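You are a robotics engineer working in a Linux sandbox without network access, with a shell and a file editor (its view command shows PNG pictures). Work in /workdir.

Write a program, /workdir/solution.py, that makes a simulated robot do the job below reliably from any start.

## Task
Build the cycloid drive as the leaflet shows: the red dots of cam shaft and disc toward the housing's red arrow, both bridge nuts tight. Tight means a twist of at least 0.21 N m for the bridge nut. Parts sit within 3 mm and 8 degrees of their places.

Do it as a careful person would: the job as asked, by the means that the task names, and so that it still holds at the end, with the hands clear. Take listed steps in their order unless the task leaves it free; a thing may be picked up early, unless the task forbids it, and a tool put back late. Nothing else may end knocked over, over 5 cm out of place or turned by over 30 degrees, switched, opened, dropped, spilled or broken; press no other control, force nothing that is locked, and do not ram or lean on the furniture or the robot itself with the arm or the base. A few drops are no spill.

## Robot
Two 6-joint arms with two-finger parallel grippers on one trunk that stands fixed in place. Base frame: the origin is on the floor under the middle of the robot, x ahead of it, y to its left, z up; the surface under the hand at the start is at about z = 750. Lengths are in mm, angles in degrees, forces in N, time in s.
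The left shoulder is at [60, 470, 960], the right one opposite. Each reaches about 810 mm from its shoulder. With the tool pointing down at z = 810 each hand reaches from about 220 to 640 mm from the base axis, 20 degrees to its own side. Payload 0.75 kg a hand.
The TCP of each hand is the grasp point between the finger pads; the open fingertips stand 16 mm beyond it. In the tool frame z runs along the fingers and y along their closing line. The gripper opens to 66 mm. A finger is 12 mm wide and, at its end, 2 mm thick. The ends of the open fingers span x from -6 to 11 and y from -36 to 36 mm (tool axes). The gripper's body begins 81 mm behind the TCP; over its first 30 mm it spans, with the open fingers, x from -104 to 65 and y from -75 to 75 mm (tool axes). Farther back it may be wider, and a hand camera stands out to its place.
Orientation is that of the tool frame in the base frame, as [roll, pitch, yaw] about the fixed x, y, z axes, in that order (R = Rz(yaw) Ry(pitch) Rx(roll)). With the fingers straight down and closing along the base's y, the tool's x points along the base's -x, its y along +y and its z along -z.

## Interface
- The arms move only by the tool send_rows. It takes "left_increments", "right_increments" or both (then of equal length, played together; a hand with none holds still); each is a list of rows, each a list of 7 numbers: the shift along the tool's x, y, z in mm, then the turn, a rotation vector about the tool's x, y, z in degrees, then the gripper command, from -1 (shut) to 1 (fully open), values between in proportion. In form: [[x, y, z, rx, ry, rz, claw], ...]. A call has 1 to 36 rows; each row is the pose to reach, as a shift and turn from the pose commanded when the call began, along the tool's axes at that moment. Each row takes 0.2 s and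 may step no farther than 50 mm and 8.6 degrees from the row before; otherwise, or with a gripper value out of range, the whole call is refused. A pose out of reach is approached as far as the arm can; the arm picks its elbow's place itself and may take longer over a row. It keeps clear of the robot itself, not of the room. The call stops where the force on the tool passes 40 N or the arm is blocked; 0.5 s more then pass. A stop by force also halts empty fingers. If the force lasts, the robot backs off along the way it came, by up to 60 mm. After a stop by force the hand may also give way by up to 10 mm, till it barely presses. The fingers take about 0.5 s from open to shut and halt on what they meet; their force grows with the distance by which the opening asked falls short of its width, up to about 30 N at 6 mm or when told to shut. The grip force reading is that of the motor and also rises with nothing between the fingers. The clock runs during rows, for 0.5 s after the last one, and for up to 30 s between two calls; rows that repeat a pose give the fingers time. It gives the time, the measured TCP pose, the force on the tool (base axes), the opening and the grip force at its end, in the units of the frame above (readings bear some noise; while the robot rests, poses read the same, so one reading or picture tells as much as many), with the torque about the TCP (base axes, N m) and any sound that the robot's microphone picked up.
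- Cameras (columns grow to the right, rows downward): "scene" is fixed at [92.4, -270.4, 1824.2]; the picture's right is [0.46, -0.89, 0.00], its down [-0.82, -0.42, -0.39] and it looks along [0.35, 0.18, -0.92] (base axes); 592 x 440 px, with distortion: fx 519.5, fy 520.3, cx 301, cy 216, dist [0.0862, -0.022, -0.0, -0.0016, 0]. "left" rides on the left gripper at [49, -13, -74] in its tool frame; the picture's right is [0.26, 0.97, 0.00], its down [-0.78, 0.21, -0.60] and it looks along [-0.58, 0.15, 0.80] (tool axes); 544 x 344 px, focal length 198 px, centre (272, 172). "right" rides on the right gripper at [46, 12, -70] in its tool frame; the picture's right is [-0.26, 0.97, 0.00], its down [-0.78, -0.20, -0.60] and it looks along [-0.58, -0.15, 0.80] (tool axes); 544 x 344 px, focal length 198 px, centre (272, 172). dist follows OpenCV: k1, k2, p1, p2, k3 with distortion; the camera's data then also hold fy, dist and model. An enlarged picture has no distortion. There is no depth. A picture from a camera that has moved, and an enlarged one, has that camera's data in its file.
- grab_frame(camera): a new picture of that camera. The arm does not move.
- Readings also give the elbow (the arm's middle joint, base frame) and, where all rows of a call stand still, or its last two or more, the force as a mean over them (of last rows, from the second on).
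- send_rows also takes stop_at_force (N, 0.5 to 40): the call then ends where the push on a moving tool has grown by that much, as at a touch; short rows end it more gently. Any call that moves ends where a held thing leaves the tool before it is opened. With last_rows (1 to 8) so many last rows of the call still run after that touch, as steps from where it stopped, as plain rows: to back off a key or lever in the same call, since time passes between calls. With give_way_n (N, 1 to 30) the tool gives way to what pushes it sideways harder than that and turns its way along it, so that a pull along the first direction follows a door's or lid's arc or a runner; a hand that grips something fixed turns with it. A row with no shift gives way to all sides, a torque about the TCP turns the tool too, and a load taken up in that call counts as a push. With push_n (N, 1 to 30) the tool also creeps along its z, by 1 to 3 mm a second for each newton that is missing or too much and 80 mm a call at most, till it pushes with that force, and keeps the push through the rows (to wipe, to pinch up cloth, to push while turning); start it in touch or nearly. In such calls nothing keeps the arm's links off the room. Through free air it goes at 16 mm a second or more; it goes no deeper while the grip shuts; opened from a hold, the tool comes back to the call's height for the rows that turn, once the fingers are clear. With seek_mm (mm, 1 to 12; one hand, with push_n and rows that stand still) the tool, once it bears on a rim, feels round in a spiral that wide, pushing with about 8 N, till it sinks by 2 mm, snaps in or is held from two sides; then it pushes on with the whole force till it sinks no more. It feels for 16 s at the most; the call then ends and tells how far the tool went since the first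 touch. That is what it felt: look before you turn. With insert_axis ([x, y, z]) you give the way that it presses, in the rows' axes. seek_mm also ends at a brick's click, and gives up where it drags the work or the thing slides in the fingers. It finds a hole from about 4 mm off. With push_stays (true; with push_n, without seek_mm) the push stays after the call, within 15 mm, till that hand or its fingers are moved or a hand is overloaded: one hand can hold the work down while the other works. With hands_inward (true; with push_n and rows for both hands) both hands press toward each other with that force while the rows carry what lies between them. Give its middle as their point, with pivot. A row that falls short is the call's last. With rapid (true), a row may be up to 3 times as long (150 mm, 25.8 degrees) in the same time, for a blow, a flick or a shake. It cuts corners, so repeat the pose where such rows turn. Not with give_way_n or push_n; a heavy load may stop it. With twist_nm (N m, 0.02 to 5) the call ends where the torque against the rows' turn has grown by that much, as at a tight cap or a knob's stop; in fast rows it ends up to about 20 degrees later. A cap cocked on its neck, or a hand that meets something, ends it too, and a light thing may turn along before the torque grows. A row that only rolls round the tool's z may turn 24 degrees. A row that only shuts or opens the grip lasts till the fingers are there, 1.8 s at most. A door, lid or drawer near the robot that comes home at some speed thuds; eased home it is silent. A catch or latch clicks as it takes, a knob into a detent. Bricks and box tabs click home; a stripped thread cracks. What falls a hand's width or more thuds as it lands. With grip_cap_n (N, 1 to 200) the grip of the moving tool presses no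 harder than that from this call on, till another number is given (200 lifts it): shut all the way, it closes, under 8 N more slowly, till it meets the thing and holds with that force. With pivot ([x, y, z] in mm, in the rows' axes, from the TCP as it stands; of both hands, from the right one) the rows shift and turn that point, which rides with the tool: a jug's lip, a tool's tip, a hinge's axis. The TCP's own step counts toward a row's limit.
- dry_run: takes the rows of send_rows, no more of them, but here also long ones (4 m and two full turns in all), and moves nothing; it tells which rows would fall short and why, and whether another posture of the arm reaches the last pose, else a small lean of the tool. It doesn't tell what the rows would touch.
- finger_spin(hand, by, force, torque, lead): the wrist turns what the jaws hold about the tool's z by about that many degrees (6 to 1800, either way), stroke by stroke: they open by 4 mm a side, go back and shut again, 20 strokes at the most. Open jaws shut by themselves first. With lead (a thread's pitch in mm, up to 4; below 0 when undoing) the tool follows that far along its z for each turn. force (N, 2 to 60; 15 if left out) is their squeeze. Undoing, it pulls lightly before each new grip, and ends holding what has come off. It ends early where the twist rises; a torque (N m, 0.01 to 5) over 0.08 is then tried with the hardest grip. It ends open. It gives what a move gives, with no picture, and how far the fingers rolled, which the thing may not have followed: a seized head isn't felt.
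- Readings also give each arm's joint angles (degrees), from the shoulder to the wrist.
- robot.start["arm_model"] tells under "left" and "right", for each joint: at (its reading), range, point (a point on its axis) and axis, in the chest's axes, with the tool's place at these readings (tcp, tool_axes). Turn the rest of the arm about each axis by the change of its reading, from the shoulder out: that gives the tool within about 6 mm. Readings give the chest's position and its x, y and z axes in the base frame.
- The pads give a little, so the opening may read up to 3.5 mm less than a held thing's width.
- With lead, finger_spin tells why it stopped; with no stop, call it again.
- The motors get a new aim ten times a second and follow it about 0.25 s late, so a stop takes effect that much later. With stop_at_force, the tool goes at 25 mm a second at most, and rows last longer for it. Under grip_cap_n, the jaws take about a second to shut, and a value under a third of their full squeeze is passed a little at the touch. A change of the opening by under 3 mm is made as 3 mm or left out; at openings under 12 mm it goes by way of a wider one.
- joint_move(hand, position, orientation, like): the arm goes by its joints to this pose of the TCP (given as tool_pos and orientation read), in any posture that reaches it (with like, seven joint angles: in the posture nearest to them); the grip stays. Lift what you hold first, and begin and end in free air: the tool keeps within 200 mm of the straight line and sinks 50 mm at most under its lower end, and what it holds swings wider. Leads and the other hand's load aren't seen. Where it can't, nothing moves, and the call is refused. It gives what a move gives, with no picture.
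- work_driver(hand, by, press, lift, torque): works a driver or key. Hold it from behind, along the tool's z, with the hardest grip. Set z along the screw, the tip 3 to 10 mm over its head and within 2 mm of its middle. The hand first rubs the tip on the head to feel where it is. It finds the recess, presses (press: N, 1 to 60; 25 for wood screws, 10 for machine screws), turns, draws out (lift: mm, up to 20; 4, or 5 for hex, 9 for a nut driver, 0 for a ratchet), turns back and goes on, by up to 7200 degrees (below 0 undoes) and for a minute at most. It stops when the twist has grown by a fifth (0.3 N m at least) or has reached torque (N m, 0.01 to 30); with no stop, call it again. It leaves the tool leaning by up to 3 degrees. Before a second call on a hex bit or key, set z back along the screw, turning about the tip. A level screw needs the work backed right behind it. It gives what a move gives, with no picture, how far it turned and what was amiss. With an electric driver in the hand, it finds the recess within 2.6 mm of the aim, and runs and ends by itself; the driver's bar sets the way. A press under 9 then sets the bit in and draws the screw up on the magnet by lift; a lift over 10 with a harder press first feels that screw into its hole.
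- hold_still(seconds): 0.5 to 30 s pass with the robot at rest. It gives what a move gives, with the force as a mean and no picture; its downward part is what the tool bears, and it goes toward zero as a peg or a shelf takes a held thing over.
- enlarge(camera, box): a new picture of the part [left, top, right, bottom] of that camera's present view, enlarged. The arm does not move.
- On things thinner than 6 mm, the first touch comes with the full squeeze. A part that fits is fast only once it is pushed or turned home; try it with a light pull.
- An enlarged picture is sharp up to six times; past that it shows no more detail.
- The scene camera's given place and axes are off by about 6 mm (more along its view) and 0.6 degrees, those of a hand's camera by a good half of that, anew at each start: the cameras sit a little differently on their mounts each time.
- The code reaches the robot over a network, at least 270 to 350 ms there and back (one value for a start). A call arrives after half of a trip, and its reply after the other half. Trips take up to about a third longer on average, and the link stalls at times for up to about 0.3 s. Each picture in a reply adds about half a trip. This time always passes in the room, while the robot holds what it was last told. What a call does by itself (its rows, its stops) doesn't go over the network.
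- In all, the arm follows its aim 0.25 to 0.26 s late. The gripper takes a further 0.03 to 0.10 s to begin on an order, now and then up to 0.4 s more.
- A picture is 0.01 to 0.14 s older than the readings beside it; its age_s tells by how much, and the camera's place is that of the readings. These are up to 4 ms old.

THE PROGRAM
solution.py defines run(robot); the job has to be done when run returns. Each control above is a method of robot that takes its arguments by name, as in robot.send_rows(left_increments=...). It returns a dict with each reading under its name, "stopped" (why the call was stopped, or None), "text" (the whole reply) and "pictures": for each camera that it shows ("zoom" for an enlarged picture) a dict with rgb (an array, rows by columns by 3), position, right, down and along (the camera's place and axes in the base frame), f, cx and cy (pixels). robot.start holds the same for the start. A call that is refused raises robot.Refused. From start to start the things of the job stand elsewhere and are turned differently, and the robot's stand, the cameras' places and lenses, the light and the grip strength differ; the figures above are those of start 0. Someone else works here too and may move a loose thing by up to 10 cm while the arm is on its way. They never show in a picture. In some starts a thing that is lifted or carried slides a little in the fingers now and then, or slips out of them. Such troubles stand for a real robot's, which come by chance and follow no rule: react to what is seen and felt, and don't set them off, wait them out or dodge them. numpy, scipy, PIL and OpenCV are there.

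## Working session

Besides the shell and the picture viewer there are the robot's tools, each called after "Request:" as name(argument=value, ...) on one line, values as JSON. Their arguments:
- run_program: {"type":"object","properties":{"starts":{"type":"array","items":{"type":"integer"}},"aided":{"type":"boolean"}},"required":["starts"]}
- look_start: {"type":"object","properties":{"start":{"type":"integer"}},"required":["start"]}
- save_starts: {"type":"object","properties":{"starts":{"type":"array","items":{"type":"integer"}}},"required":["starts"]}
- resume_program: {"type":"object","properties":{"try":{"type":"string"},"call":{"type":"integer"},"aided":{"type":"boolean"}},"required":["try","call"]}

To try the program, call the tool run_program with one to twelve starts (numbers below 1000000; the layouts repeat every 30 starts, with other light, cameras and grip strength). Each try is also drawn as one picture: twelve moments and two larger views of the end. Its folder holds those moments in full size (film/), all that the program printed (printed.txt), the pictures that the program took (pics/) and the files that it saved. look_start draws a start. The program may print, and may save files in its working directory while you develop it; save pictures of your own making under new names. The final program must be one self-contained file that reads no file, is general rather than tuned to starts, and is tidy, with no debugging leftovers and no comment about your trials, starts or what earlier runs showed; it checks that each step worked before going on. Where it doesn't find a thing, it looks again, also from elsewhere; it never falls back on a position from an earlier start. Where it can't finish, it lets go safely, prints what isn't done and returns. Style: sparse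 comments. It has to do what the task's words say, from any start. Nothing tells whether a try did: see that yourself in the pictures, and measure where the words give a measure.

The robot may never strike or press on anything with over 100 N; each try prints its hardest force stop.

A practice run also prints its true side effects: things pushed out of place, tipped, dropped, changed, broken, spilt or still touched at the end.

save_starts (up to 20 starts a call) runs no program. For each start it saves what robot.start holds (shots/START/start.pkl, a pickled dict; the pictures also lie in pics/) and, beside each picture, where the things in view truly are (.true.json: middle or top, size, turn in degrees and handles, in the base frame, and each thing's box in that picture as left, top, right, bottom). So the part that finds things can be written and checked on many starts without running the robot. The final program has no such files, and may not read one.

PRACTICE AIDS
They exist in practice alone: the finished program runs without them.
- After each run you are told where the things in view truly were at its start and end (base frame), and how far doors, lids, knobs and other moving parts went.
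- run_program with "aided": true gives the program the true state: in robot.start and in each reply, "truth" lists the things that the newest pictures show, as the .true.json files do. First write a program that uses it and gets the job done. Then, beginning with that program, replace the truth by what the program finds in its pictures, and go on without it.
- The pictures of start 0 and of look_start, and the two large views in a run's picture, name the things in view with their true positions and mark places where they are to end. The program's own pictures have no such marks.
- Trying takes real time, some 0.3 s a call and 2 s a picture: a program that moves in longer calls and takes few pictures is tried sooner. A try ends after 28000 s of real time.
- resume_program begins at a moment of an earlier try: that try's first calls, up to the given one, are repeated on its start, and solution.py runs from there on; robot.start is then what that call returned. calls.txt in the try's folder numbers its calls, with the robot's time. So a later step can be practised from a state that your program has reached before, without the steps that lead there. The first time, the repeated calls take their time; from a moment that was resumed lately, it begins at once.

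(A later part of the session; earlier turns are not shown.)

View /workdir/v/z0.png

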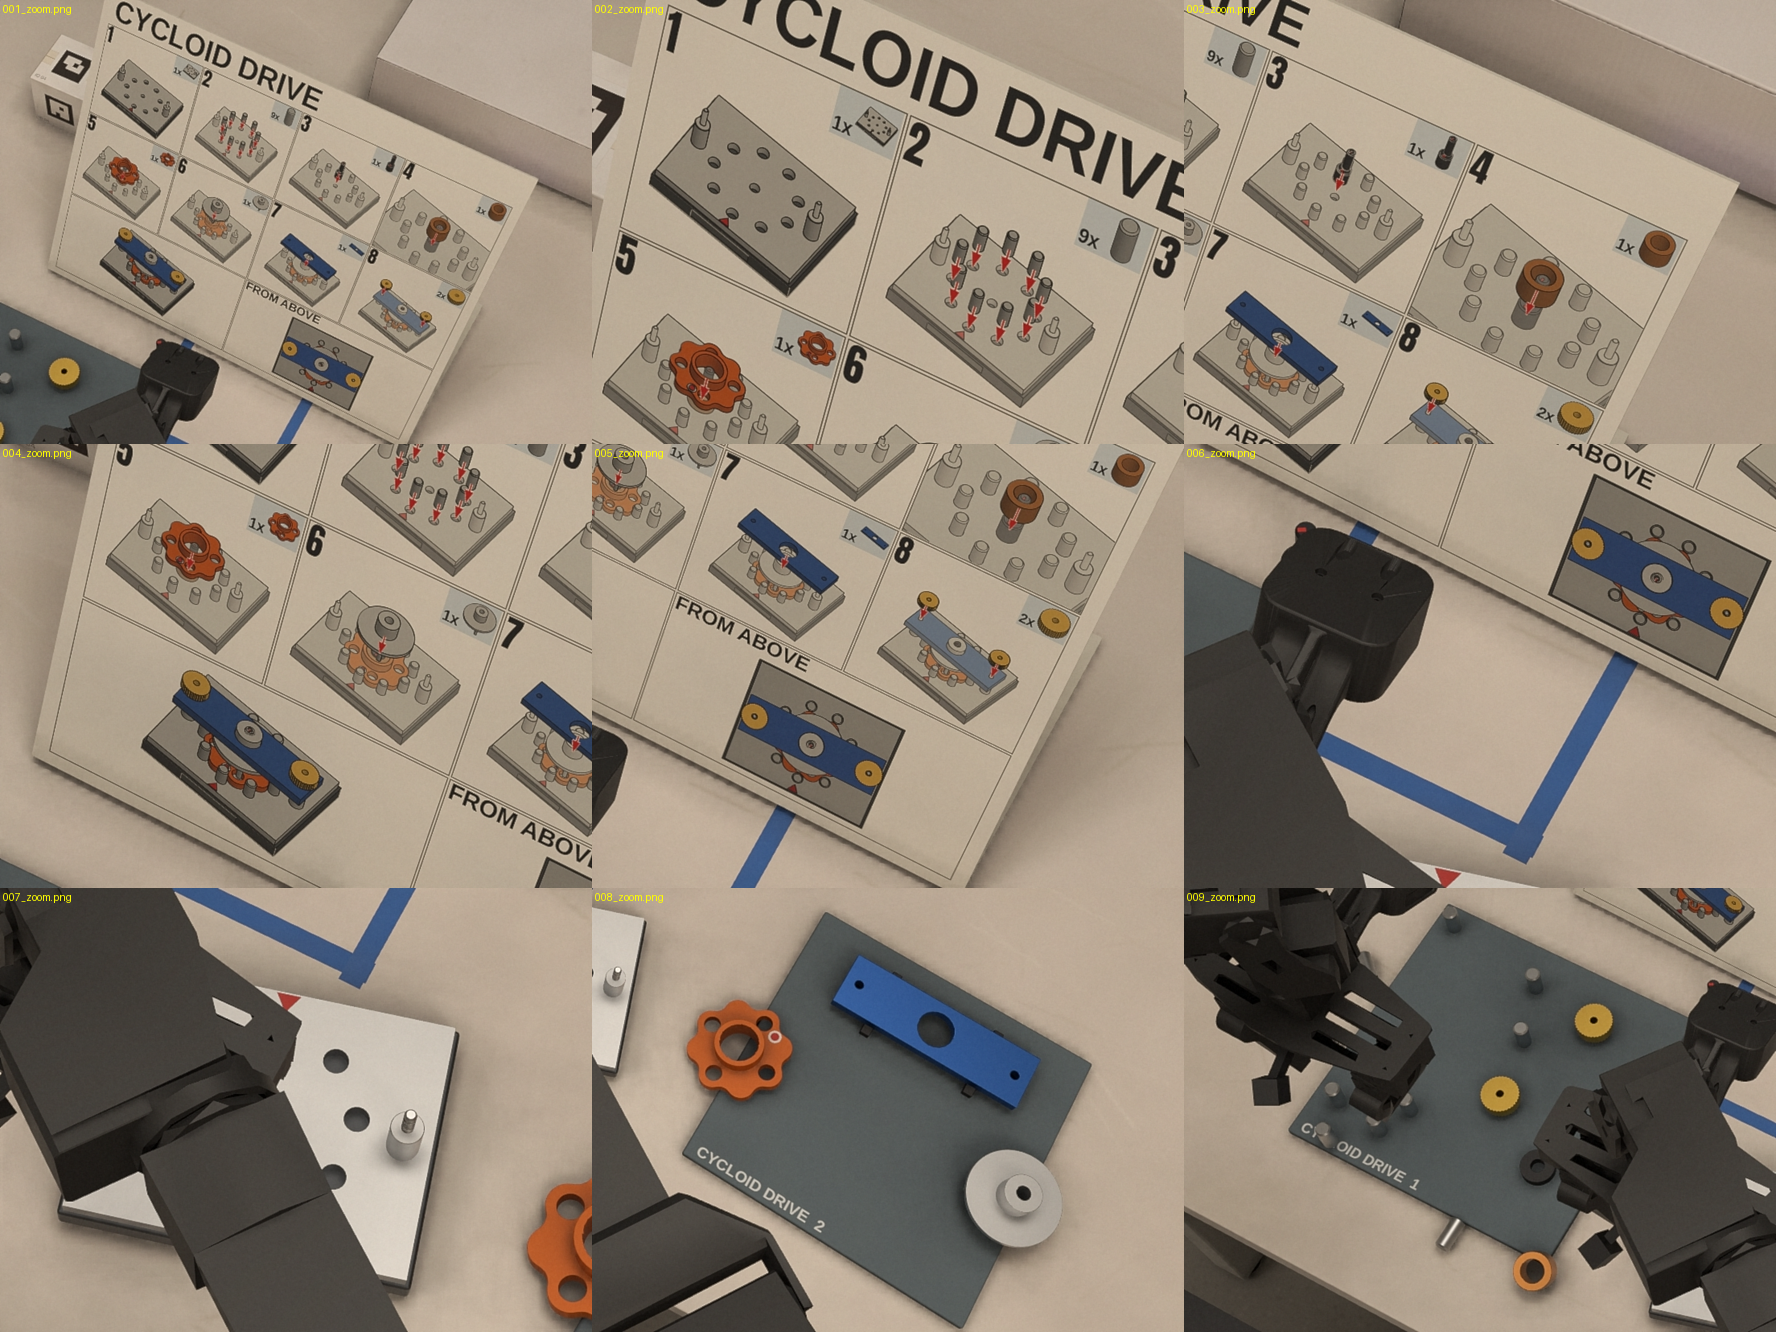

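View /workdir/v/z1.png

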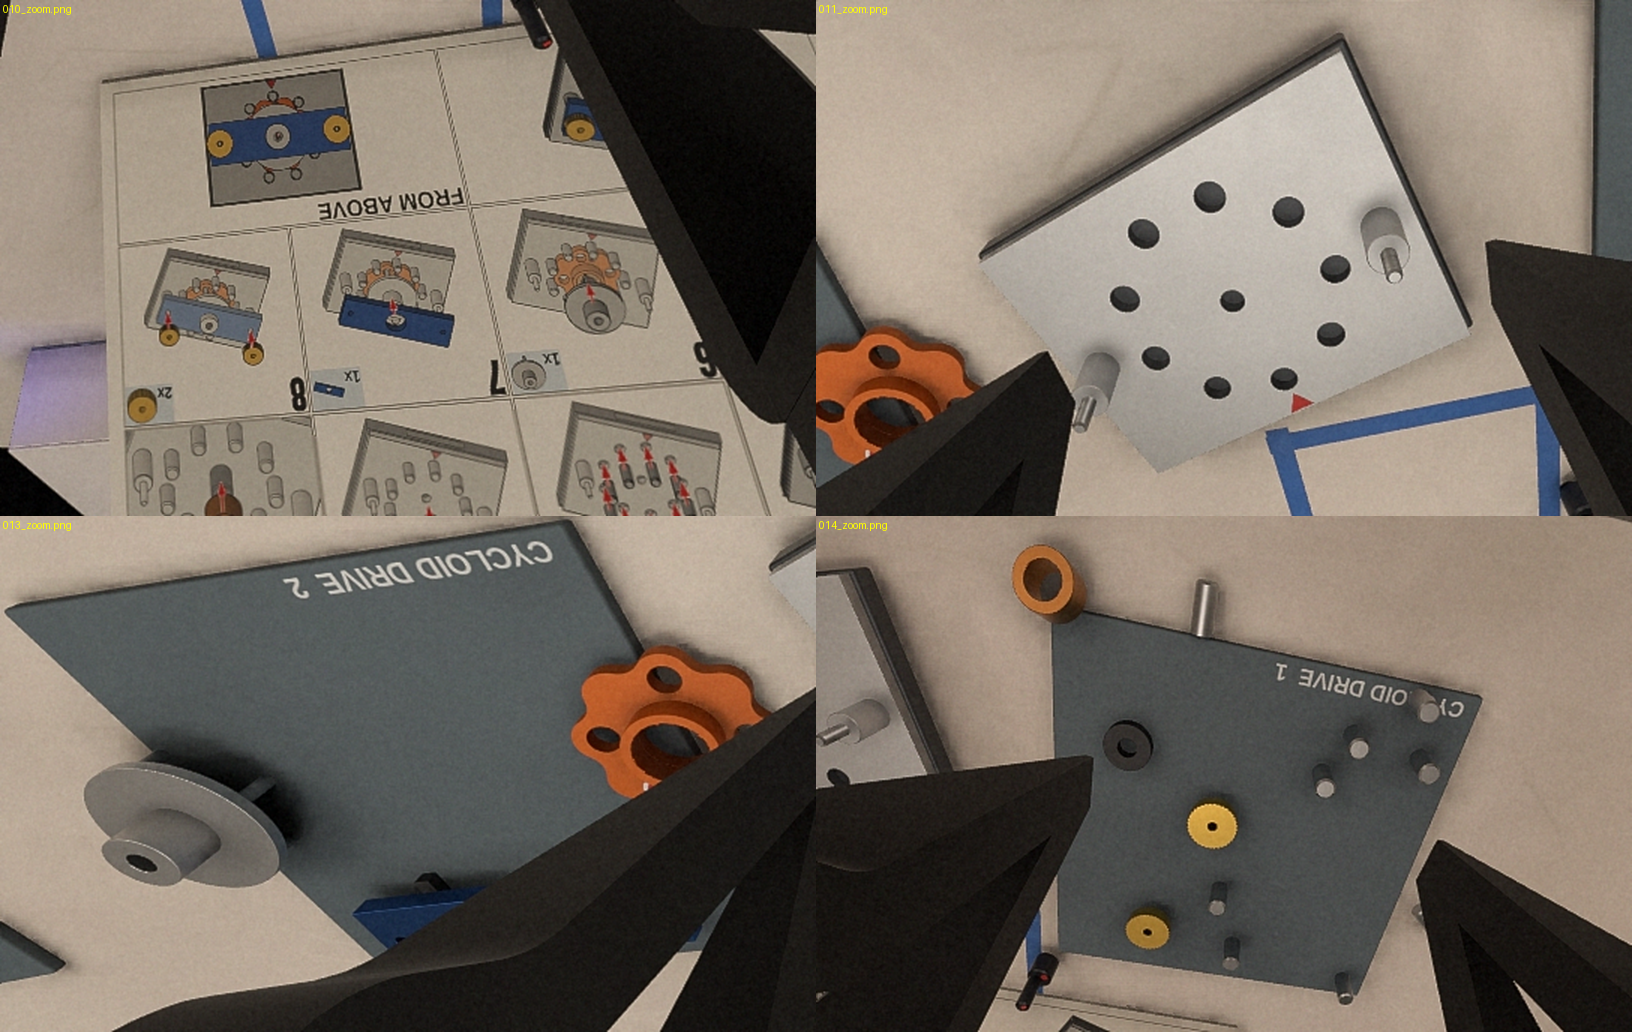

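```bash
cd /workdir; python3 - <<'E'
import json,pickle
for i in range(30):
    T={}
    for c in ('scene','left','right'):
        for t in json.load(open(f'shots/{i}/pics/000_{c}.true.json'))['things']:
            T[(t['name'],tuple(t['centre']))]=t
    d=pickle.load(open(f'shots/{i}/start.pkl','rb'))
    print(i,'L',d['left_tool_pos'],'R',d['right_tool_pos'],'sh',d['arm_model']['left']['point'][1],d['arm_model']['right']['point'][1],d['chest position'],'cam',d['pictures']['scene']['position'],d['pictures']['scene']['f'],d['pictures']['scene']['rgb'].shape,d['pictures']['left']['f'],d['pictures']['left']['rgb'].shape)
    s='   '
    for k,t in T.items():
        s+=f"{t['name'].split()[-1]}({t['centre'][0]:.0f},{t['centre'][1]:.0f},{t['centre'][2]:.0f}"+(f" y{t['yaw']:.0f}" if t['name'] not in('ring pin','bridge nut','bronze bush') else '')+(f" T{t['tilt']}" if t['tilt'] else '')+") "
    print(s)
E
```

```text
0 L [326.7, 132.1, 994.7] R [337.9, -98.1, 970.0] sh [60.0, 470.0, 0.0] [60.0, -470.0, 0.0] [0.1, 0.0, 960.0] cam [  92.4 -270.4 1824.2] 519.5 (440, 592, 3) 197.8 (344, 544, 3)
   housing(417,-135,786 y105) pin(338,223,771) pin(370,236,771) pin(317,99,756 T90) pin(390,181,771) pin(551,241,771) pin(364,193,771) pin(533,150,771) pin(486,133,771) pin(485,287,756 T90) shaft(582,11,778 y-148) bush(321,23,764 T21) disc(440,-310,767 y47 T11) flange(426,-539,779 y78) plate(524,-442,770 y-95) nut(432,121,765) 
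1 L [348.7, 382.6, 1090.1] R [289.2, 5.6, 1044.8] sh [60.0, 470.0, 0.0] [60.0, -470.0, 0.0] [-0.2, -0.0, 960.0] cam [-255.9  436.6 1455.7] 514.5 (440, 592, 3) 197.8 (344, 544, 3)
   housing(319,-23,786 y32) pin(305,189,771) pin(376,291,771) pin(335,377,756 T90) pin(295,374,763) pin(412,278,771) pin(413,322,771) pin(296,312,771) pin(464,367,763) pin(366,208,771) shaft(468,79,759 y-175 T90) bush(491,169,768) disc(338,-241,767 y-135 T10) flange(357,-431,779 y-82) plate(478,-385,770 y-97) nut(472,299,765) 
2 L [329.5, 127.6, 1040.9] R [312.7, -164.7, 1076.3] sh [60.0, 470.0, 0.0] [60.0, -470.0, 0.0] [-0.1, 0.0, 960.1] cam [  96.1 -395.7 1811.1] 534.6 (440, 592, 3) 197.8 (344, 544, 3)
   housing(388,-171,786 y52) pin(339,229,771) pin(269,173,756 T90) pin(323,127,771) pin(390,274,763) pin(452,183,771) pin(402,174,771) pin(283,232,771) pin(488,191,771) pin(386,132,771) shaft(502,301,759 y-3 T90) bush(526,14,764 T21) disc(312,-361,768 y60) flange(362,-512,779 y28) plate(472,-423,770 y-89) nut(459,241,765) 
3 L [321.9, 266.8, 1073.9] R [344.1, -74.9, 1006.6] sh [60.0, 470.0, 0.0] [60.0, -470.0, 0.0] [-0.1, 0.0, 960.1] cam [-218.6  482.5 1381.6] 525.4 (440, 592, 3) 197.8 (344, 544, 3)
   housing(467,-8,786 y-79) pin(485,230,771) pin(315,337,756 T90) pin(373,378,756 T90) pin(383,221,771) pin(404,352,771) pin(466,316,771) pin(486,347,771) pin(340,204,771) pin(530,202,771) shaft(335,125,786 y-153) bush(576,366,764 T21) disc(402,-207,766 y160 T8) flange(421,-442,779 y-59) plate(536,-341,770 y-90) nut(542,277,765) 
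4 L [353.7, 279.7, 1071.6] R [348.5, -49.9, 969.3] sh [60.0, 470.0, 0.0] [60.0, -470.0, 0.0] [-0.0, 0.1, 959.9] cam [ 141.3  726.4 1377.3] 587.4 (440, 592, 3) 197.8 (344, 544, 3)
   housing(380,-1,786 y-7) pin(462,283,771) pin(425,185,771) pin(494,251,771) pin(335,212,771) pin(425,239,771) pin(423,368,763) pin(342,304,771) pin(551,354,771) pin(501,219,771) shaft(426,124,786 y25) bush(571,108,764 T21) disc(319,-276,766 y-178 T9) flange(406,-425,779 y-136) plate(517,-351,770 y-94) nut(394,293,765) 
5 L [333.0, 414.6, 1048.8] R [287.5, 13.6, 1004.0] sh [60.0, 470.0, 0.0] [60.0, -470.0, 0.0] [-0.0, -0.0, 959.9] cam [-205.   771.9 1780.4] 587.4 (440, 592, 3) 197.8 (344, 544, 3)
   housing(384,6,786 y-153) pin(536,424,763) pin(499,350,771) pin(545,311,771) pin(332,327,771) pin(372,379,771) pin(343,382,771) pin(462,424,763) pin(310,263,756 T90) pin(552,351,771) bush(439,219,768) disc(331,-206,768 y106) flange(392,-329,779 y2) plate(522,-255,770 y-84) nut(417,419,759 T11) nut(496,251,765) 
6 L [259.0, 128.7, 1088.2] R [330.1, -123.9, 1032.2] sh [60.0, 470.0, 0.0] [60.0, -470.0, 0.0] [-0.1, 0.0, 960.0] cam [ 271.7  697.3 1420.3] 482.7 (440, 592, 3) 197.8 (344, 544, 3)
   housing(476,-89,786 y-101) pin(601,300,771) pin(506,320,763) pin(414,151,771) pin(478,139,771) pin(386,177,771) pin(407,209,771) pin(602,237,771) pin(376,323,763) pin(566,290,771) shaft(606,111,786 y-171) bush(421,58,764 T20) disc(385,-296,767 y-177 T10) flange(439,-404,779 y157) plate(580,-403,770 y-89) nut(386,277,765) 
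7 L [390.6, 145.7, 970.4] R [324.2, -138.0, 1004.4] sh [60.0, 470.0, 0.0] [60.0, -470.0, 0.0] [0.1, 0.0, 960.0] cam [-328.9 -666.2 1897.9] 587.4 (440, 592, 3) 197.8 (344, 544, 3)
   housing(355,-151,786 y173) pin(394,274,763) pin(407,169,771) pin(287,156,771) pin(360,136,771) pin(301,194,771) pin(374,103,771) pin(337,254,763) pin(473,209,771) pin(301,229,771) shaft(389,31,786 y-26) bush(460,14,768) disc(275,-383,768 y94) flange(331,-495,779 y48) plate(463,-448,770 y-83) nut(448,153,765) 
8 L [326.4, 134.6, 993.2] R [366.4, -200.4, 1037.4] sh [60.0, 470.0, 0.0] [60.0, -470.0, 0.0] [0.0, 0.0, 959.9] cam [ 149.1 -861.1 1378.1] 537.4 (440, 592, 3) 197.8 (344, 544, 3)
   housing(462,-126,786 y28) pin(386,90,771) pin(585,191,771) pin(421,103,771) pin(387,146,771) pin(459,271,763) pin(515,111,771) pin(438,189,771) pin(535,190,771) pin(494,150,771) shaft(601,60,786 y93) bush(493,13,765 T28) disc(468,-363,768 y100) flange(488,-507,779 y-6) plate(559,-415,770 y-84) nut(562,241,765) 
9 L [378.5, 174.7, 996.8] R [341.0, -88.6, 1009.4] sh [60.0, 470.0, 0.0] [60.0, -470.0, 0.0] [0.1, 0.1, 960.0] cam [ 257.6  585.7 1556.8] 512.8 (440, 592, 3) 197.8 (344, 544, 3)
   housing(479,-132,786 y87) pin(446,148,771) pin(407,264,771) pin(497,186,771) pin(534,173,771) pin(525,144,771) pin(566,216,771) pin(478,142,771) pin(601,262,771) pin(389,217,771) shaft(488,81,786 y-158) bush(608,58,764 T20) disc(385,-322,768 y-160) flange(442,-468,779 y-82) plate(562,-435,770 y-97) nut(591,306,765) 
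10 L [379.3, 245.2, 1061.0] R [349.3, -46.2, 994.9] sh [60.0, 470.0, 0.0] [60.0, -470.0, 0.0] [-0.0, 0.0, 959.8] cam [ -97.3 -210.3 2147.2] 587.4 (440, 592, 3) 197.8 (344, 544, 3)
   housing(345,-104,786 y-154) pin(259,135,771) pin(374,188,771) pin(212,257,756 T90) pin(243,174,771) pin(295,249,771) pin(419,309,771) pin(290,306,771) pin(214,135,756 T90) pin(429,265,771) shaft(323,123,786 y-51) bush(447,114,768) disc(251,-278,768 y169) flange(289,-431,779 y-165) plate(431,-355,770 y-91) nut(373,294,765) 
11 L [440.3, 343.6, 993.2] R [337.5, -100.0, 1044.5] sh [60.0, 470.0, 0.0] [60.0, -470.0, 0.0] [0.1, -0.0, 960.1] cam [-140.6  445.5 1589.6] 554.3 (440, 592, 3) 197.8 (344, 544, 3)
   housing(339,-74,786 y-91) pin(329,185,771) pin(367,153,771) pin(324,283,771) pin(212,236,756 T90) pin(320,140,771) pin(414,144,771) pin(268,221,771) pin(319,323,763) pin(247,145,771) shaft(247,88,786 y155) bush(461,124,768) disc(333,-297,768 y137) flange(314,-454,779 y-131) plate(431,-419,770 y-93) nut(428,306,765) 
12 L [330.2, 255.6, 1035.4] R [271.5, -97.7, 1084.5] sh [60.0, 470.0, 0.0] [60.0, -470.0, 0.0] [0.0, -0.0, 959.9] cam [ -10.5  350.2 1676.7] 459.7 (440, 592, 3) 197.8 (344, 544, 3)
   housing(366,-131,786 y32) pin(285,146,771) pin(320,151,771) pin(287,259,771) pin(474,289,771) pin(324,323,756 T90) pin(378,201,771) pin(403,232,771) pin(307,198,771) shaft(291,58,778 y-140) bush(474,77,768) disc(343,-333,768 y113) flange(375,-497,779 y-44) plate(484,-408,770 y-89) nut(416,319,759 T10) nut(462,223,765) 
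13 L [372.3, 255.2, 996.2] R [338.5, -97.0, 1027.2] sh [60.0, 470.0, 0.0] [60.0, -470.0, 0.0] [0.0, 0.2, 960.0] cam [ -22.1  381.6 1657.1] 441.4 (440, 592, 3) 197.8 (344, 544, 3)
   housing(359,-134,786 y-72) pin(294,92,771) pin(239,114,771) pin(261,274,763) pin(360,209,771) pin(332,210,771) pin(358,250,771) pin(428,268,763) pin(418,85,771) pin(236,239,771) shaft(500,132,759 y130 T90) bush(465,208,768) disc(327,-307,766 y166 T9) flange(282,-531,779 y-124) plate(420,-440,770 y-90) nut(362,131,765) 
14 L [354.7, 220.3, 1022.3] R [344.4, -77.2, 1017.5] sh [60.0, 470.0, 0.0] [60.0, -470.0, 0.0] [0.0, -0.0, 960.0] cam [ -57.5  397.5 1608.9] 498.9 (440, 592, 3) 197.8 (344, 544, 3)
   housing(417,-82,786 y-27) pin(258,139,756 T90) pin(378,140,771) pin(499,219,771) pin(267,262,756 T90) pin(343,171,771) pin(408,260,771) pin(381,325,763) pin(288,319,763) pin(439,145,771) shaft(440,56,778 y78) bush(499,127,768) disc(372,-308,768 y149) flange(363,-413,779 y-92) plate(463,-431,770 y-96) nut(271,210,759 T10) 
15 L [312.3, 164.6, 1068.2] R [282.9, -55.6, 1051.7] sh [60.0, 470.0, 0.0] [60.0, -470.0, 0.0] [0.0, -0.1, 960.0] cam [ 259.   691.8 1412.9] 521.8 (440, 592, 3) 197.8 (344, 544, 3)
   housing(394,-103,786 y-140) pin(436,325,763) pin(319,194,771) pin(390,175,771) pin(317,338,756 T90) pin(355,211,771) pin(434,256,771) pin(399,243,771) pin(344,277,771) pin(461,279,771) shaft(439,55,778 y-83) bush(369,59,764 T21) disc(376,-330,768 y-27) flange(365,-499,779 y-55) plate(483,-404,770 y-97) nut(470,227,765) 
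16 L [431.1, 273.3, 1008.0] R [274.8, -86.7, 1082.2] sh [60.0, 470.0, 0.0] [60.0, -470.0, 0.0] [0.0, 0.1, 960.0] cam [ -66.7  381.1 1645.7] 456.2 (440, 592, 3) 197.8 (344, 544, 3)
   housing(402,-99,786 y52) pin(397,323,763) pin(340,284,771) pin(495,154,771) pin(378,220,771) pin(287,222,771) pin(316,328,756 T90) pin(347,203,771) pin(410,183,771) pin(298,276,771) shaft(333,57,778 y-99) bush(434,95,768) disc(318,-335,768 y94) flange(372,-455,779 y100) plate(467,-425,770 y-84) nut(470,293,765) 
17 L [306.4, 177.3, 1080.9] R [347.4, -57.2, 969.1] sh [60.0, 470.0, 0.0] [60.0, -470.0, 0.0] [-0.1, -0.1, 960.0] cam [-285.9  347.7 1499.8] 518.2 (440, 592, 3) 197.8 (344, 544, 3)
   housing(361,-68,786 y-84) pin(232,242,771) pin(261,144,771) pin(320,179,771) pin(362,155,771) pin(242,305,771) pin(357,258,771) pin(429,264,771) pin(244,178,771) pin(396,170,771) shaft(241,81,786 y-92) bush(433,72,768) disc(258,-317,768 y-179) flange(343,-460,779 y85) plate(419,-403,770 y-83) nut(279,215,765) 
18 L [352.7, 223.9, 1073.5] R [276.4, -83.2, 1073.6] sh [60.0, 470.0, 0.0] [60.0, -470.0, 0.0] [0.1, 0.0, 960.2] cam [  19.4  660.5 1911.5] 587.4 (440, 592, 3) 197.8 (344, 544, 3)
   housing(408,-87,786 y15) pin(320,309,771) pin(483,165,771) pin(431,254,771) pin(408,168,771) pin(442,323,763) pin(310,240,771) pin(353,305,771) pin(429,289,771) pin(273,236,763) shaft(324,73,786 y-149) bush(387,124,768) disc(300,-320,768 y103) flange(371,-453,779 y35) plate(457,-362,770 y-85) nut(481,294,765) 
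19 L [317.6, 315.9, 1002.0] R [352.4, -14.5, 997.0] sh [60.0, 470.0, 0.0] [60.0, -470.0, 0.0] [-0.1, -0.2, 960.0] cam [  51.   678.6 1978.8] 587.4 (440, 592, 3) 197.8 (344, 544, 3)
   housing(363,-18,786 y57) pin(263,263,756 T90) pin(455,424,763) pin(498,425,763) pin(306,307,771) pin(357,253,771) pin(338,340,771) pin(322,387,771) pin(307,254,771) pin(391,397,771) shaft(288,192,786 y138) bush(452,231,768) disc(357,-230,768 y-18) flange(375,-383,779 y65) plate(474,-285,770 y-88) nut(440,380,765) 
20 L [319.3, 151.6, 1030.4] R [384.4, -161.0, 970.5] sh [60.0, 470.0, 0.0] [60.0, -470.0, 0.0] [0.0, -0.1, 960.0] cam [-179.8  513.5 1390.3] 539.8 (440, 592, 3) 197.8 (344, 544, 3)
   housing(318,-152,786 y60) pin(343,252,771) pin(400,146,771) pin(376,269,763) pin(441,271,763) pin(359,90,771) pin(244,160,771) pin(333,103,771) pin(287,136,771) bush(459,28,768) disc(307,-379,768 y-12) flange(325,-497,779 y-67) plate(430,-421,770 y-82) nut(288,269,759 T10) nut(453,100,765) leaflet(612,-91,883 y-89) 
21 L [371.8, 326.2, 1024.5] R [287.8, 11.9, 968.0] sh [60.0, 470.0, 0.0] [60.0, -470.0, 0.0] [0.0, 0.1, 960.0] cam [-327.9  425.8 1415.8] 513.6 (440, 592, 3) 197.8 (344, 544, 3)
   housing(297,-68,786 y-108) pin(452,245,771) pin(281,209,771) pin(257,374,756 T90) pin(409,201,771) pin(386,238,771) pin(357,216,771) pin(348,374,756 T90) pin(248,297,771) pin(317,359,771) shaft(315,134,786 y80) bush(381,113,765 T30) disc(308,-237,768 y-172) flange(288,-422,779 y97) plate(435,-326,770 y-91) nut(395,369,759 T10) 
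22 L [338.1, 383.4, 1059.2] R [287.3, 15.8, 968.1] sh [60.0, 470.0, 0.0] [60.0, -470.0, 0.0] [-0.2, -0.1, 960.1] cam [-179.3  -26.  2115.1] 587.4 (440, 592, 3) 197.8 (344, 544, 3)
   housing(292,-39,786 y146) pin(326,324,771) pin(277,212,771) pin(359,344,771) pin(391,192,771) pin(275,338,771) pin(389,387,756 T90) pin(337,207,771) pin(440,346,771) pin(346,283,771) shaft(450,175,786 y-63) bush(328,166,768) disc(301,-219,766 y-88 T9) flange(295,-416,779 y-125) plate(431,-348,770 y-87) nut(264,296,765) 
23 L [368.2, 444.7, 991.8] R [287.3, 17.6, 968.5] sh [60.0, 470.0, 0.0] [60.0, -470.0, 0.0] [-0.1, -0.1, 960.0] cam [ -17.7  431.2 1662.8] 465.7 (440, 592, 3) 197.8 (344, 544, 3)
   housing(405,-15,786 y-128) pin(438,335,771) pin(459,276,771) pin(391,425,763) pin(406,362,771) pin(382,266,771) pin(349,409,771) pin(464,242,771) pin(334,352,771) pin(363,237,771) shaft(317,220,778 y106) bush(317,313,764 T19) disc(337,-214,768 y54) flange(385,-335,779 y-86) plate(510,-299,770 y-101) nut(441,420,759 T10) 
24 L [332.1, 253.8, 1043.3] R [284.6, -45.1, 1050.5] sh [60.0, 470.0, 0.0] [60.0, -470.0, 0.0] [-0.0, 0.1, 959.9] cam [  54.5    2.7 1863.3] 445.7 (440, 592, 3) 197.8 (344, 544, 3)
   housing(346,-97,786 y-17) pin(336,197,771) pin(241,109,771) pin(405,260,771) pin(331,112,771) pin(246,142,771) pin(336,147,771) pin(374,210,771) pin(442,252,771) pin(236,259,771) shaft(426,72,786 y167) bush(477,208,765 T28) disc(229,-336,766 y-83 T9) flange(340,-515,779 y-100) plate(429,-439,770 y-87) nut(292,254,765) 
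25 L [347.1, 445.3, 995.6] R [352.6, 0.5, 968.4] sh [60.0, 470.0, 0.0] [60.0, -470.0, 0.0] [0.1, 0.1, 959.8] cam [-100.2  882.6 1754.3] 587.4 (440, 592, 3) 197.8 (344, 544, 3)
   housing(387,4,786 y-155) pin(289,427,756 T90) pin(502,395,771) pin(326,425,763) pin(258,347,756 T90) pin(483,264,771) pin(346,391,771) pin(287,315,771) pin(472,419,763) pin(281,285,771) shaft(532,269,778 y3) bush(399,156,764 T18) disc(303,-184,768 y59 T11) flange(381,-393,779 y169) plate(460,-293,770 y-85) nut(337,336,765) 
26 L [315.7, 273.8, 1085.7] R [287.6, 15.9, 969.0] sh [60.0, 470.0, 0.0] [60.0, -470.0, 0.0] [-0.1, 0.1, 960.0] cam [-102.9 1049.2 1552.5] 587.4 (440, 592, 3) 197.8 (344, 544, 3)
   housing(398,-10,786 y-1) pin(298,288,771) pin(416,367,771) pin(286,250,771) pin(481,303,771) pin(387,341,771) pin(421,423,756 T90) pin(497,426,756 T90) pin(258,368,756 T90) pin(348,256,771) shaft(266,185,778 y152) bush(399,219,768) disc(359,-157,766 y121 T8) flange(345,-366,779 y-140) plate(489,-283,770 y-86) nut(389,271,765) 
27 L [261.8, 122.4, 1071.3] R [338.3, -97.5, 1005.4] sh [60.0, 470.0, 0.0] [60.0, -470.0, 0.0] [-0.1, -0.1, 960.1] cam [-321.4  361.3 1375.7] 570.8 (440, 592, 3) 197.8 (344, 544, 3)
   housing(322,-118,786 y0) pin(477,275,763) pin(336,205,771) pin(288,199,771) pin(262,246,756 T90) pin(423,123,771) pin(287,274,763) pin(311,88,771) pin(304,231,771) pin(361,235,771) shaft(552,32,759 y-89 T90) bush(533,192,764 T19) disc(396,-341,768 y-93) flange(332,-544,779 y86) plate(480,-462,770 y-92) nut(379,100,765) 
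28 L [438.5, 360.3, 1024.6] R [352.6, -1.9, 968.2] sh [60.0, 470.0, 0.0] [60.0, -470.0, 0.0] [0.0, -0.1, 960.0] cam [ 115.9   45.6 1854.8] 456.8 (440, 592, 3) 197.8 (344, 544, 3)
   housing(298,-51,786 y-104) pin(313,245,771) pin(419,215,771) pin(409,354,771) pin(451,258,771) pin(265,385,756 T90) pin(421,186,771) pin(288,356,771) pin(246,230,771) pin(223,284,763) shaft(516,231,759 y-91 T90) bush(482,329,764 T21) disc(243,-244,766 y176 T9) flange(292,-350,779 y114) plate(426,-378,770 y-91) nut(395,299,765) 
29 L [460.7, 323.1, 1006.6] R [350.9, -30.6, 968.2] sh [60.0, 470.0, 0.0] [60.0, -470.0, 0.0] [0.1, 0.0, 960.2] cam [ 136.7 -795.9 1392. ] 520.8 (440, 592, 3) 197.8 (344, 544, 3)
   housing(375,-87,786 y-18) pin(422,371,763) pin(285,374,763) pin(454,255,771) pin(463,379,756 T90) pin(494,373,763) pin(416,246,771) pin(349,359,771) pin(488,197,771) pin(387,373,756 T90) shaft(511,108,778 y92) bush(528,253,765 T26) disc(349,-256,768 y50) flange(336,-414,779 y-3) plate(471,-342,770 y-98) nut(483,300,765) 
```

View /workdir/v/sc1.png

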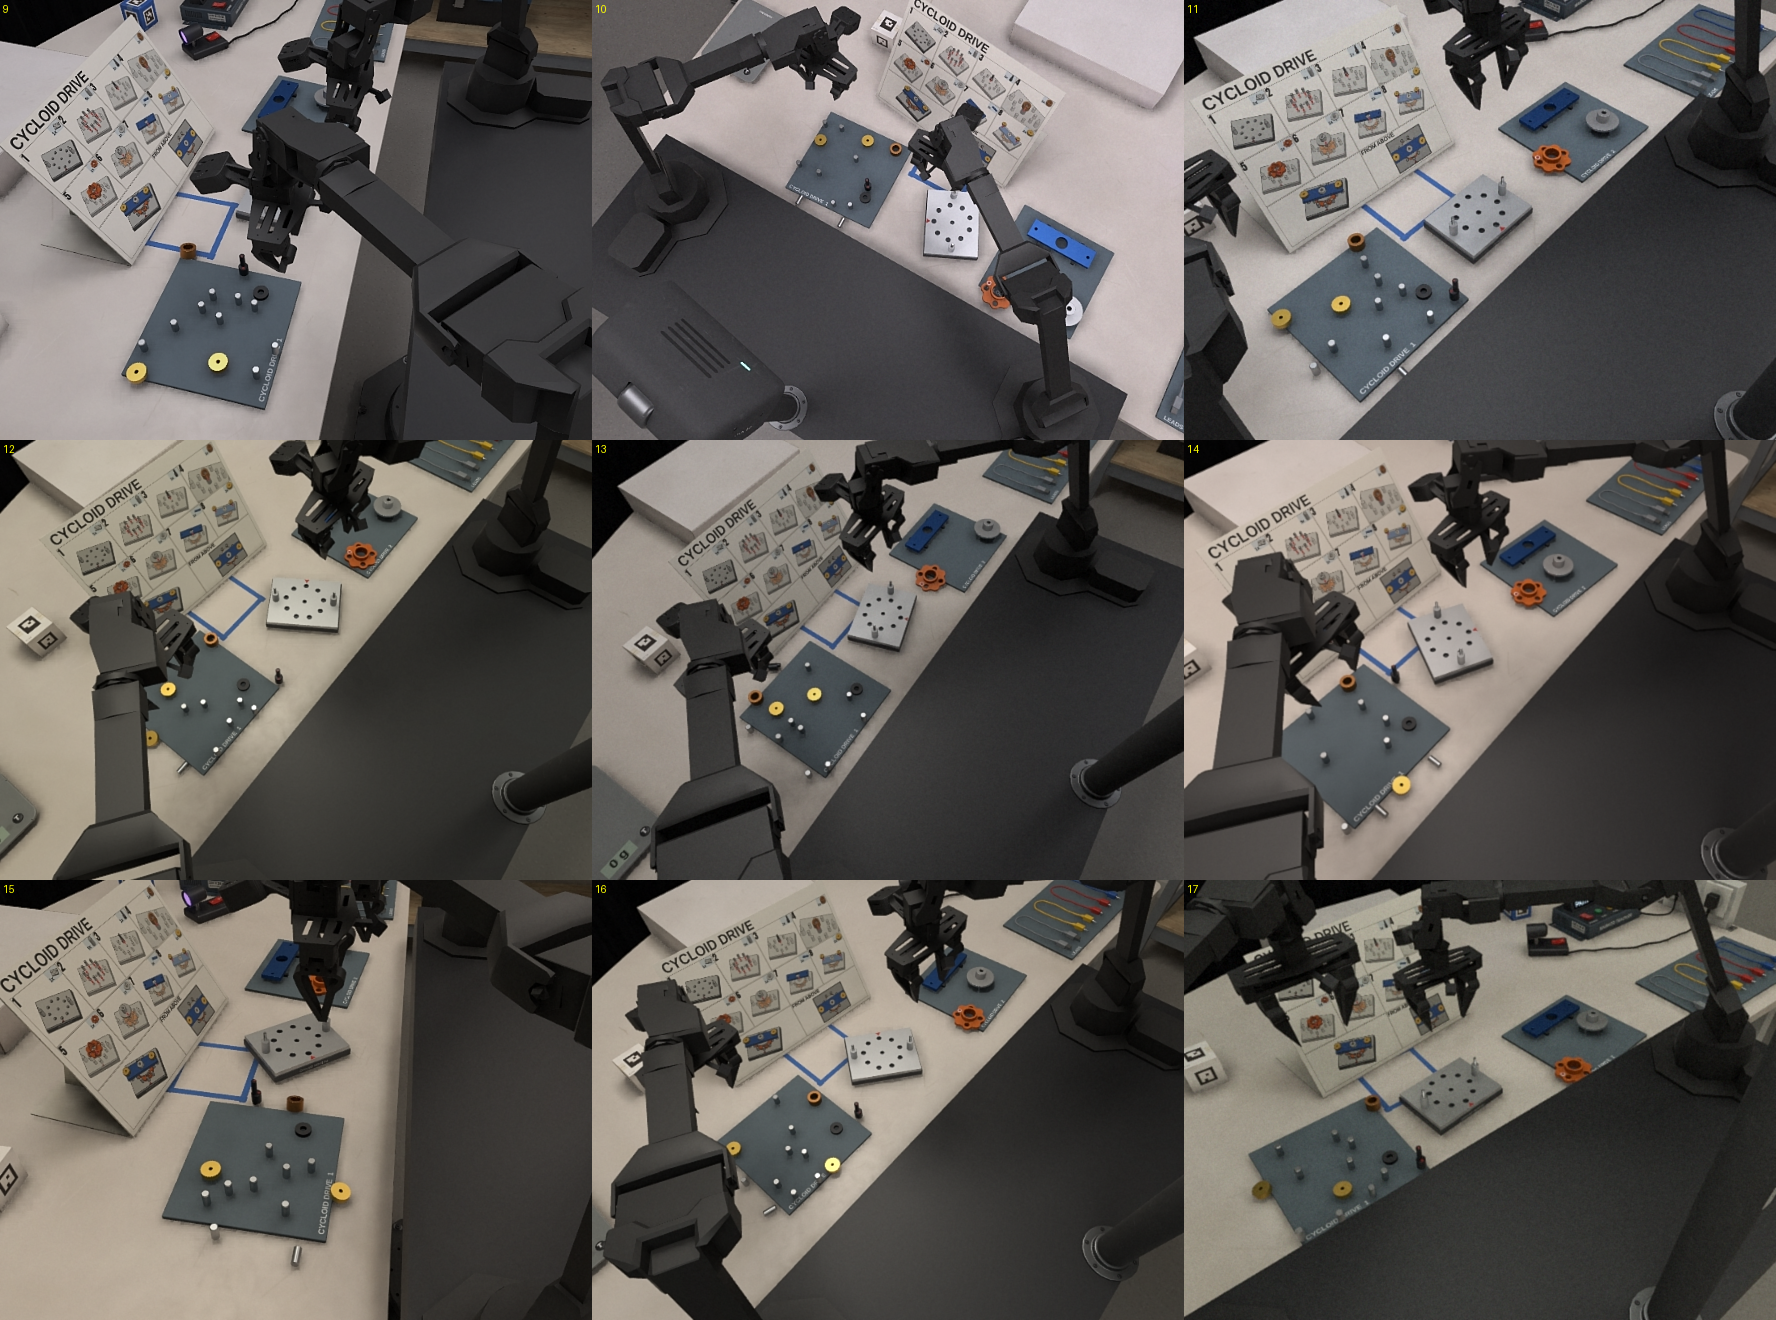

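View /workdir/v/sc2.png

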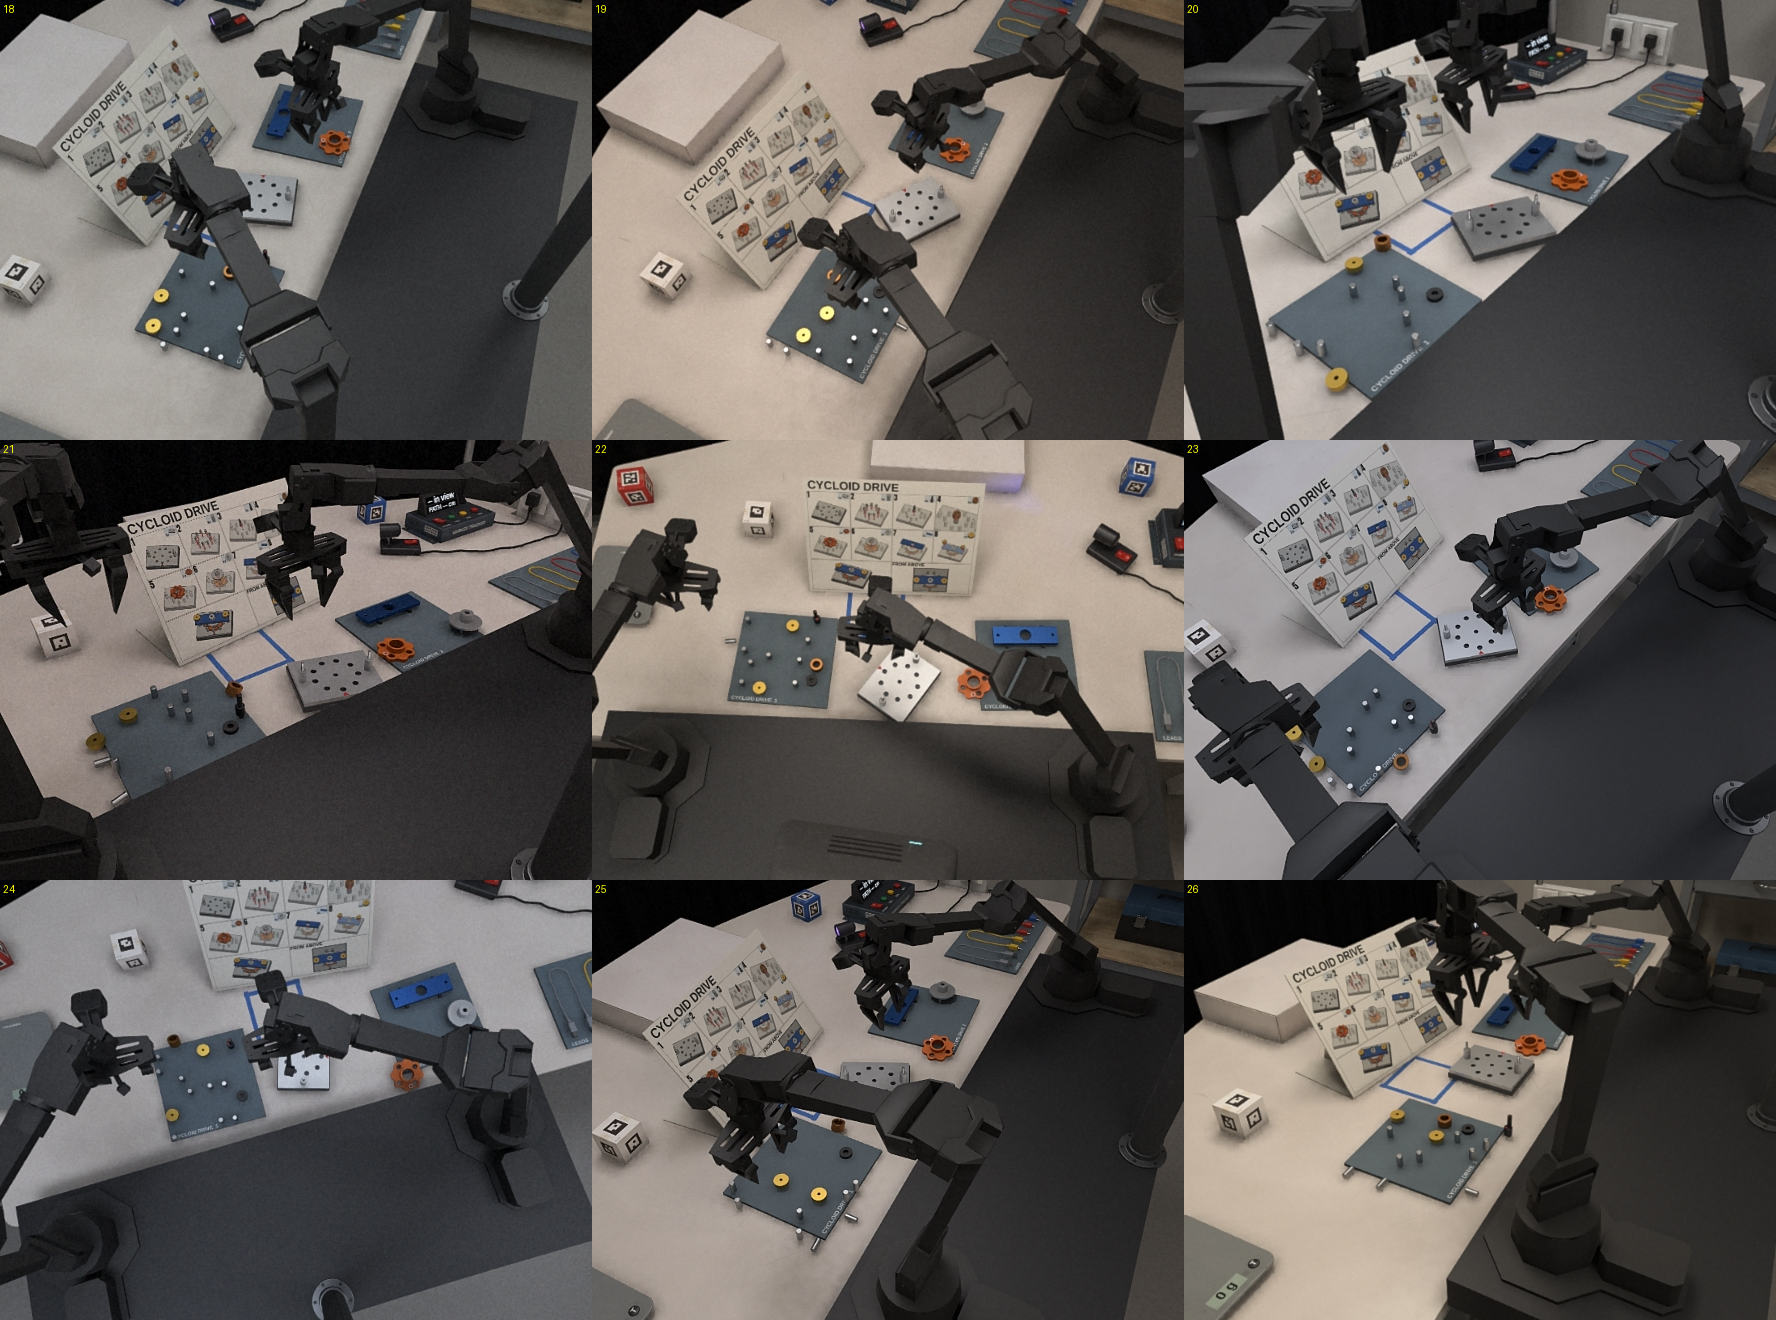

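```bash
cd /workdir; cat > solution.py <<'E'
import time, os, pickle
import numpy as np
from scipy.spatial.transform import Rotation as Ro
def run(robot):
    print(os.getcwd(), os.listdir('.'), os.cpu_count())
    t=time.time()
    r=robot.send_rows(left_increments=[[0,0,0,0,0,0,1]]*2)
    print(time.time()-t, r['text'], r.keys(), r['pictures'].keys())
    t=time.time()
    r=robot.send_rows(left_increments=[[0,20*k,0,0,0,0,1] for k in range(1,8)], right_increments=[[0,0,5*k,0,0,0,1] for k in range(1,8)])
    print(time.time()-t, r['text'], r.keys(), r['pictures'].keys())
    t=time.time()
    r=robot.hold_still(seconds=0.5)
    print(time.time()-t, r['text'], r.keys(), r['pictures'].keys())
    t=time.time()
    r=robot.hold_still(seconds=10)
    print(time.time()-t, r['text'], r.keys(), r['pictures'].keys())
    t=time.time()
    r=robot.grab_frame(camera='left')
    print(time.time()-t, r['text'], r.keys(), r['pictures'].keys())
    t=time.time()
    r=robot.enlarge(camera='left',box=[200,100,300,160])
    print(time.time()-t, r['text'], r.keys(), r['pictures'].keys())
    t=time.time()
    r=robot.dry_run(left_increments=[[0,0,200,0,0,0,1],[0,-700,200,0,0,0,1]])
    print(time.time()-t, r['text'], r.keys(), r['pictures'].keys())
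    t=time.time()
    r=robot.joint_move(hand='left',position=[350,300,900],orientation=[180,0,180])
    print(time.time()-t, r['text'], r.keys(), r['pictures'].keys())
    t=time.time()
    r=robot.joint_move(hand='left',position=[352,300,900],orientation=[180,0,180])
    print(time.time()-t, r['text'], r.keys(), r['pictures'].keys())
    t=time.time()
    r=robot.joint_move(hand='right',position=[400,-135,880],orientation=[180,0,180])
    print(time.time()-t, r['text'], r.keys(), r['pictures'].keys())
    t=time.time()
    r=robot.send_rows(right_increments=[[0,0,0,0,0,0,-1]]*1)
    print(time.time()-t, r['text'], r.keys(), r['pictures'].keys())
    print(r['truth'])
E
```

```text
(no output)
```

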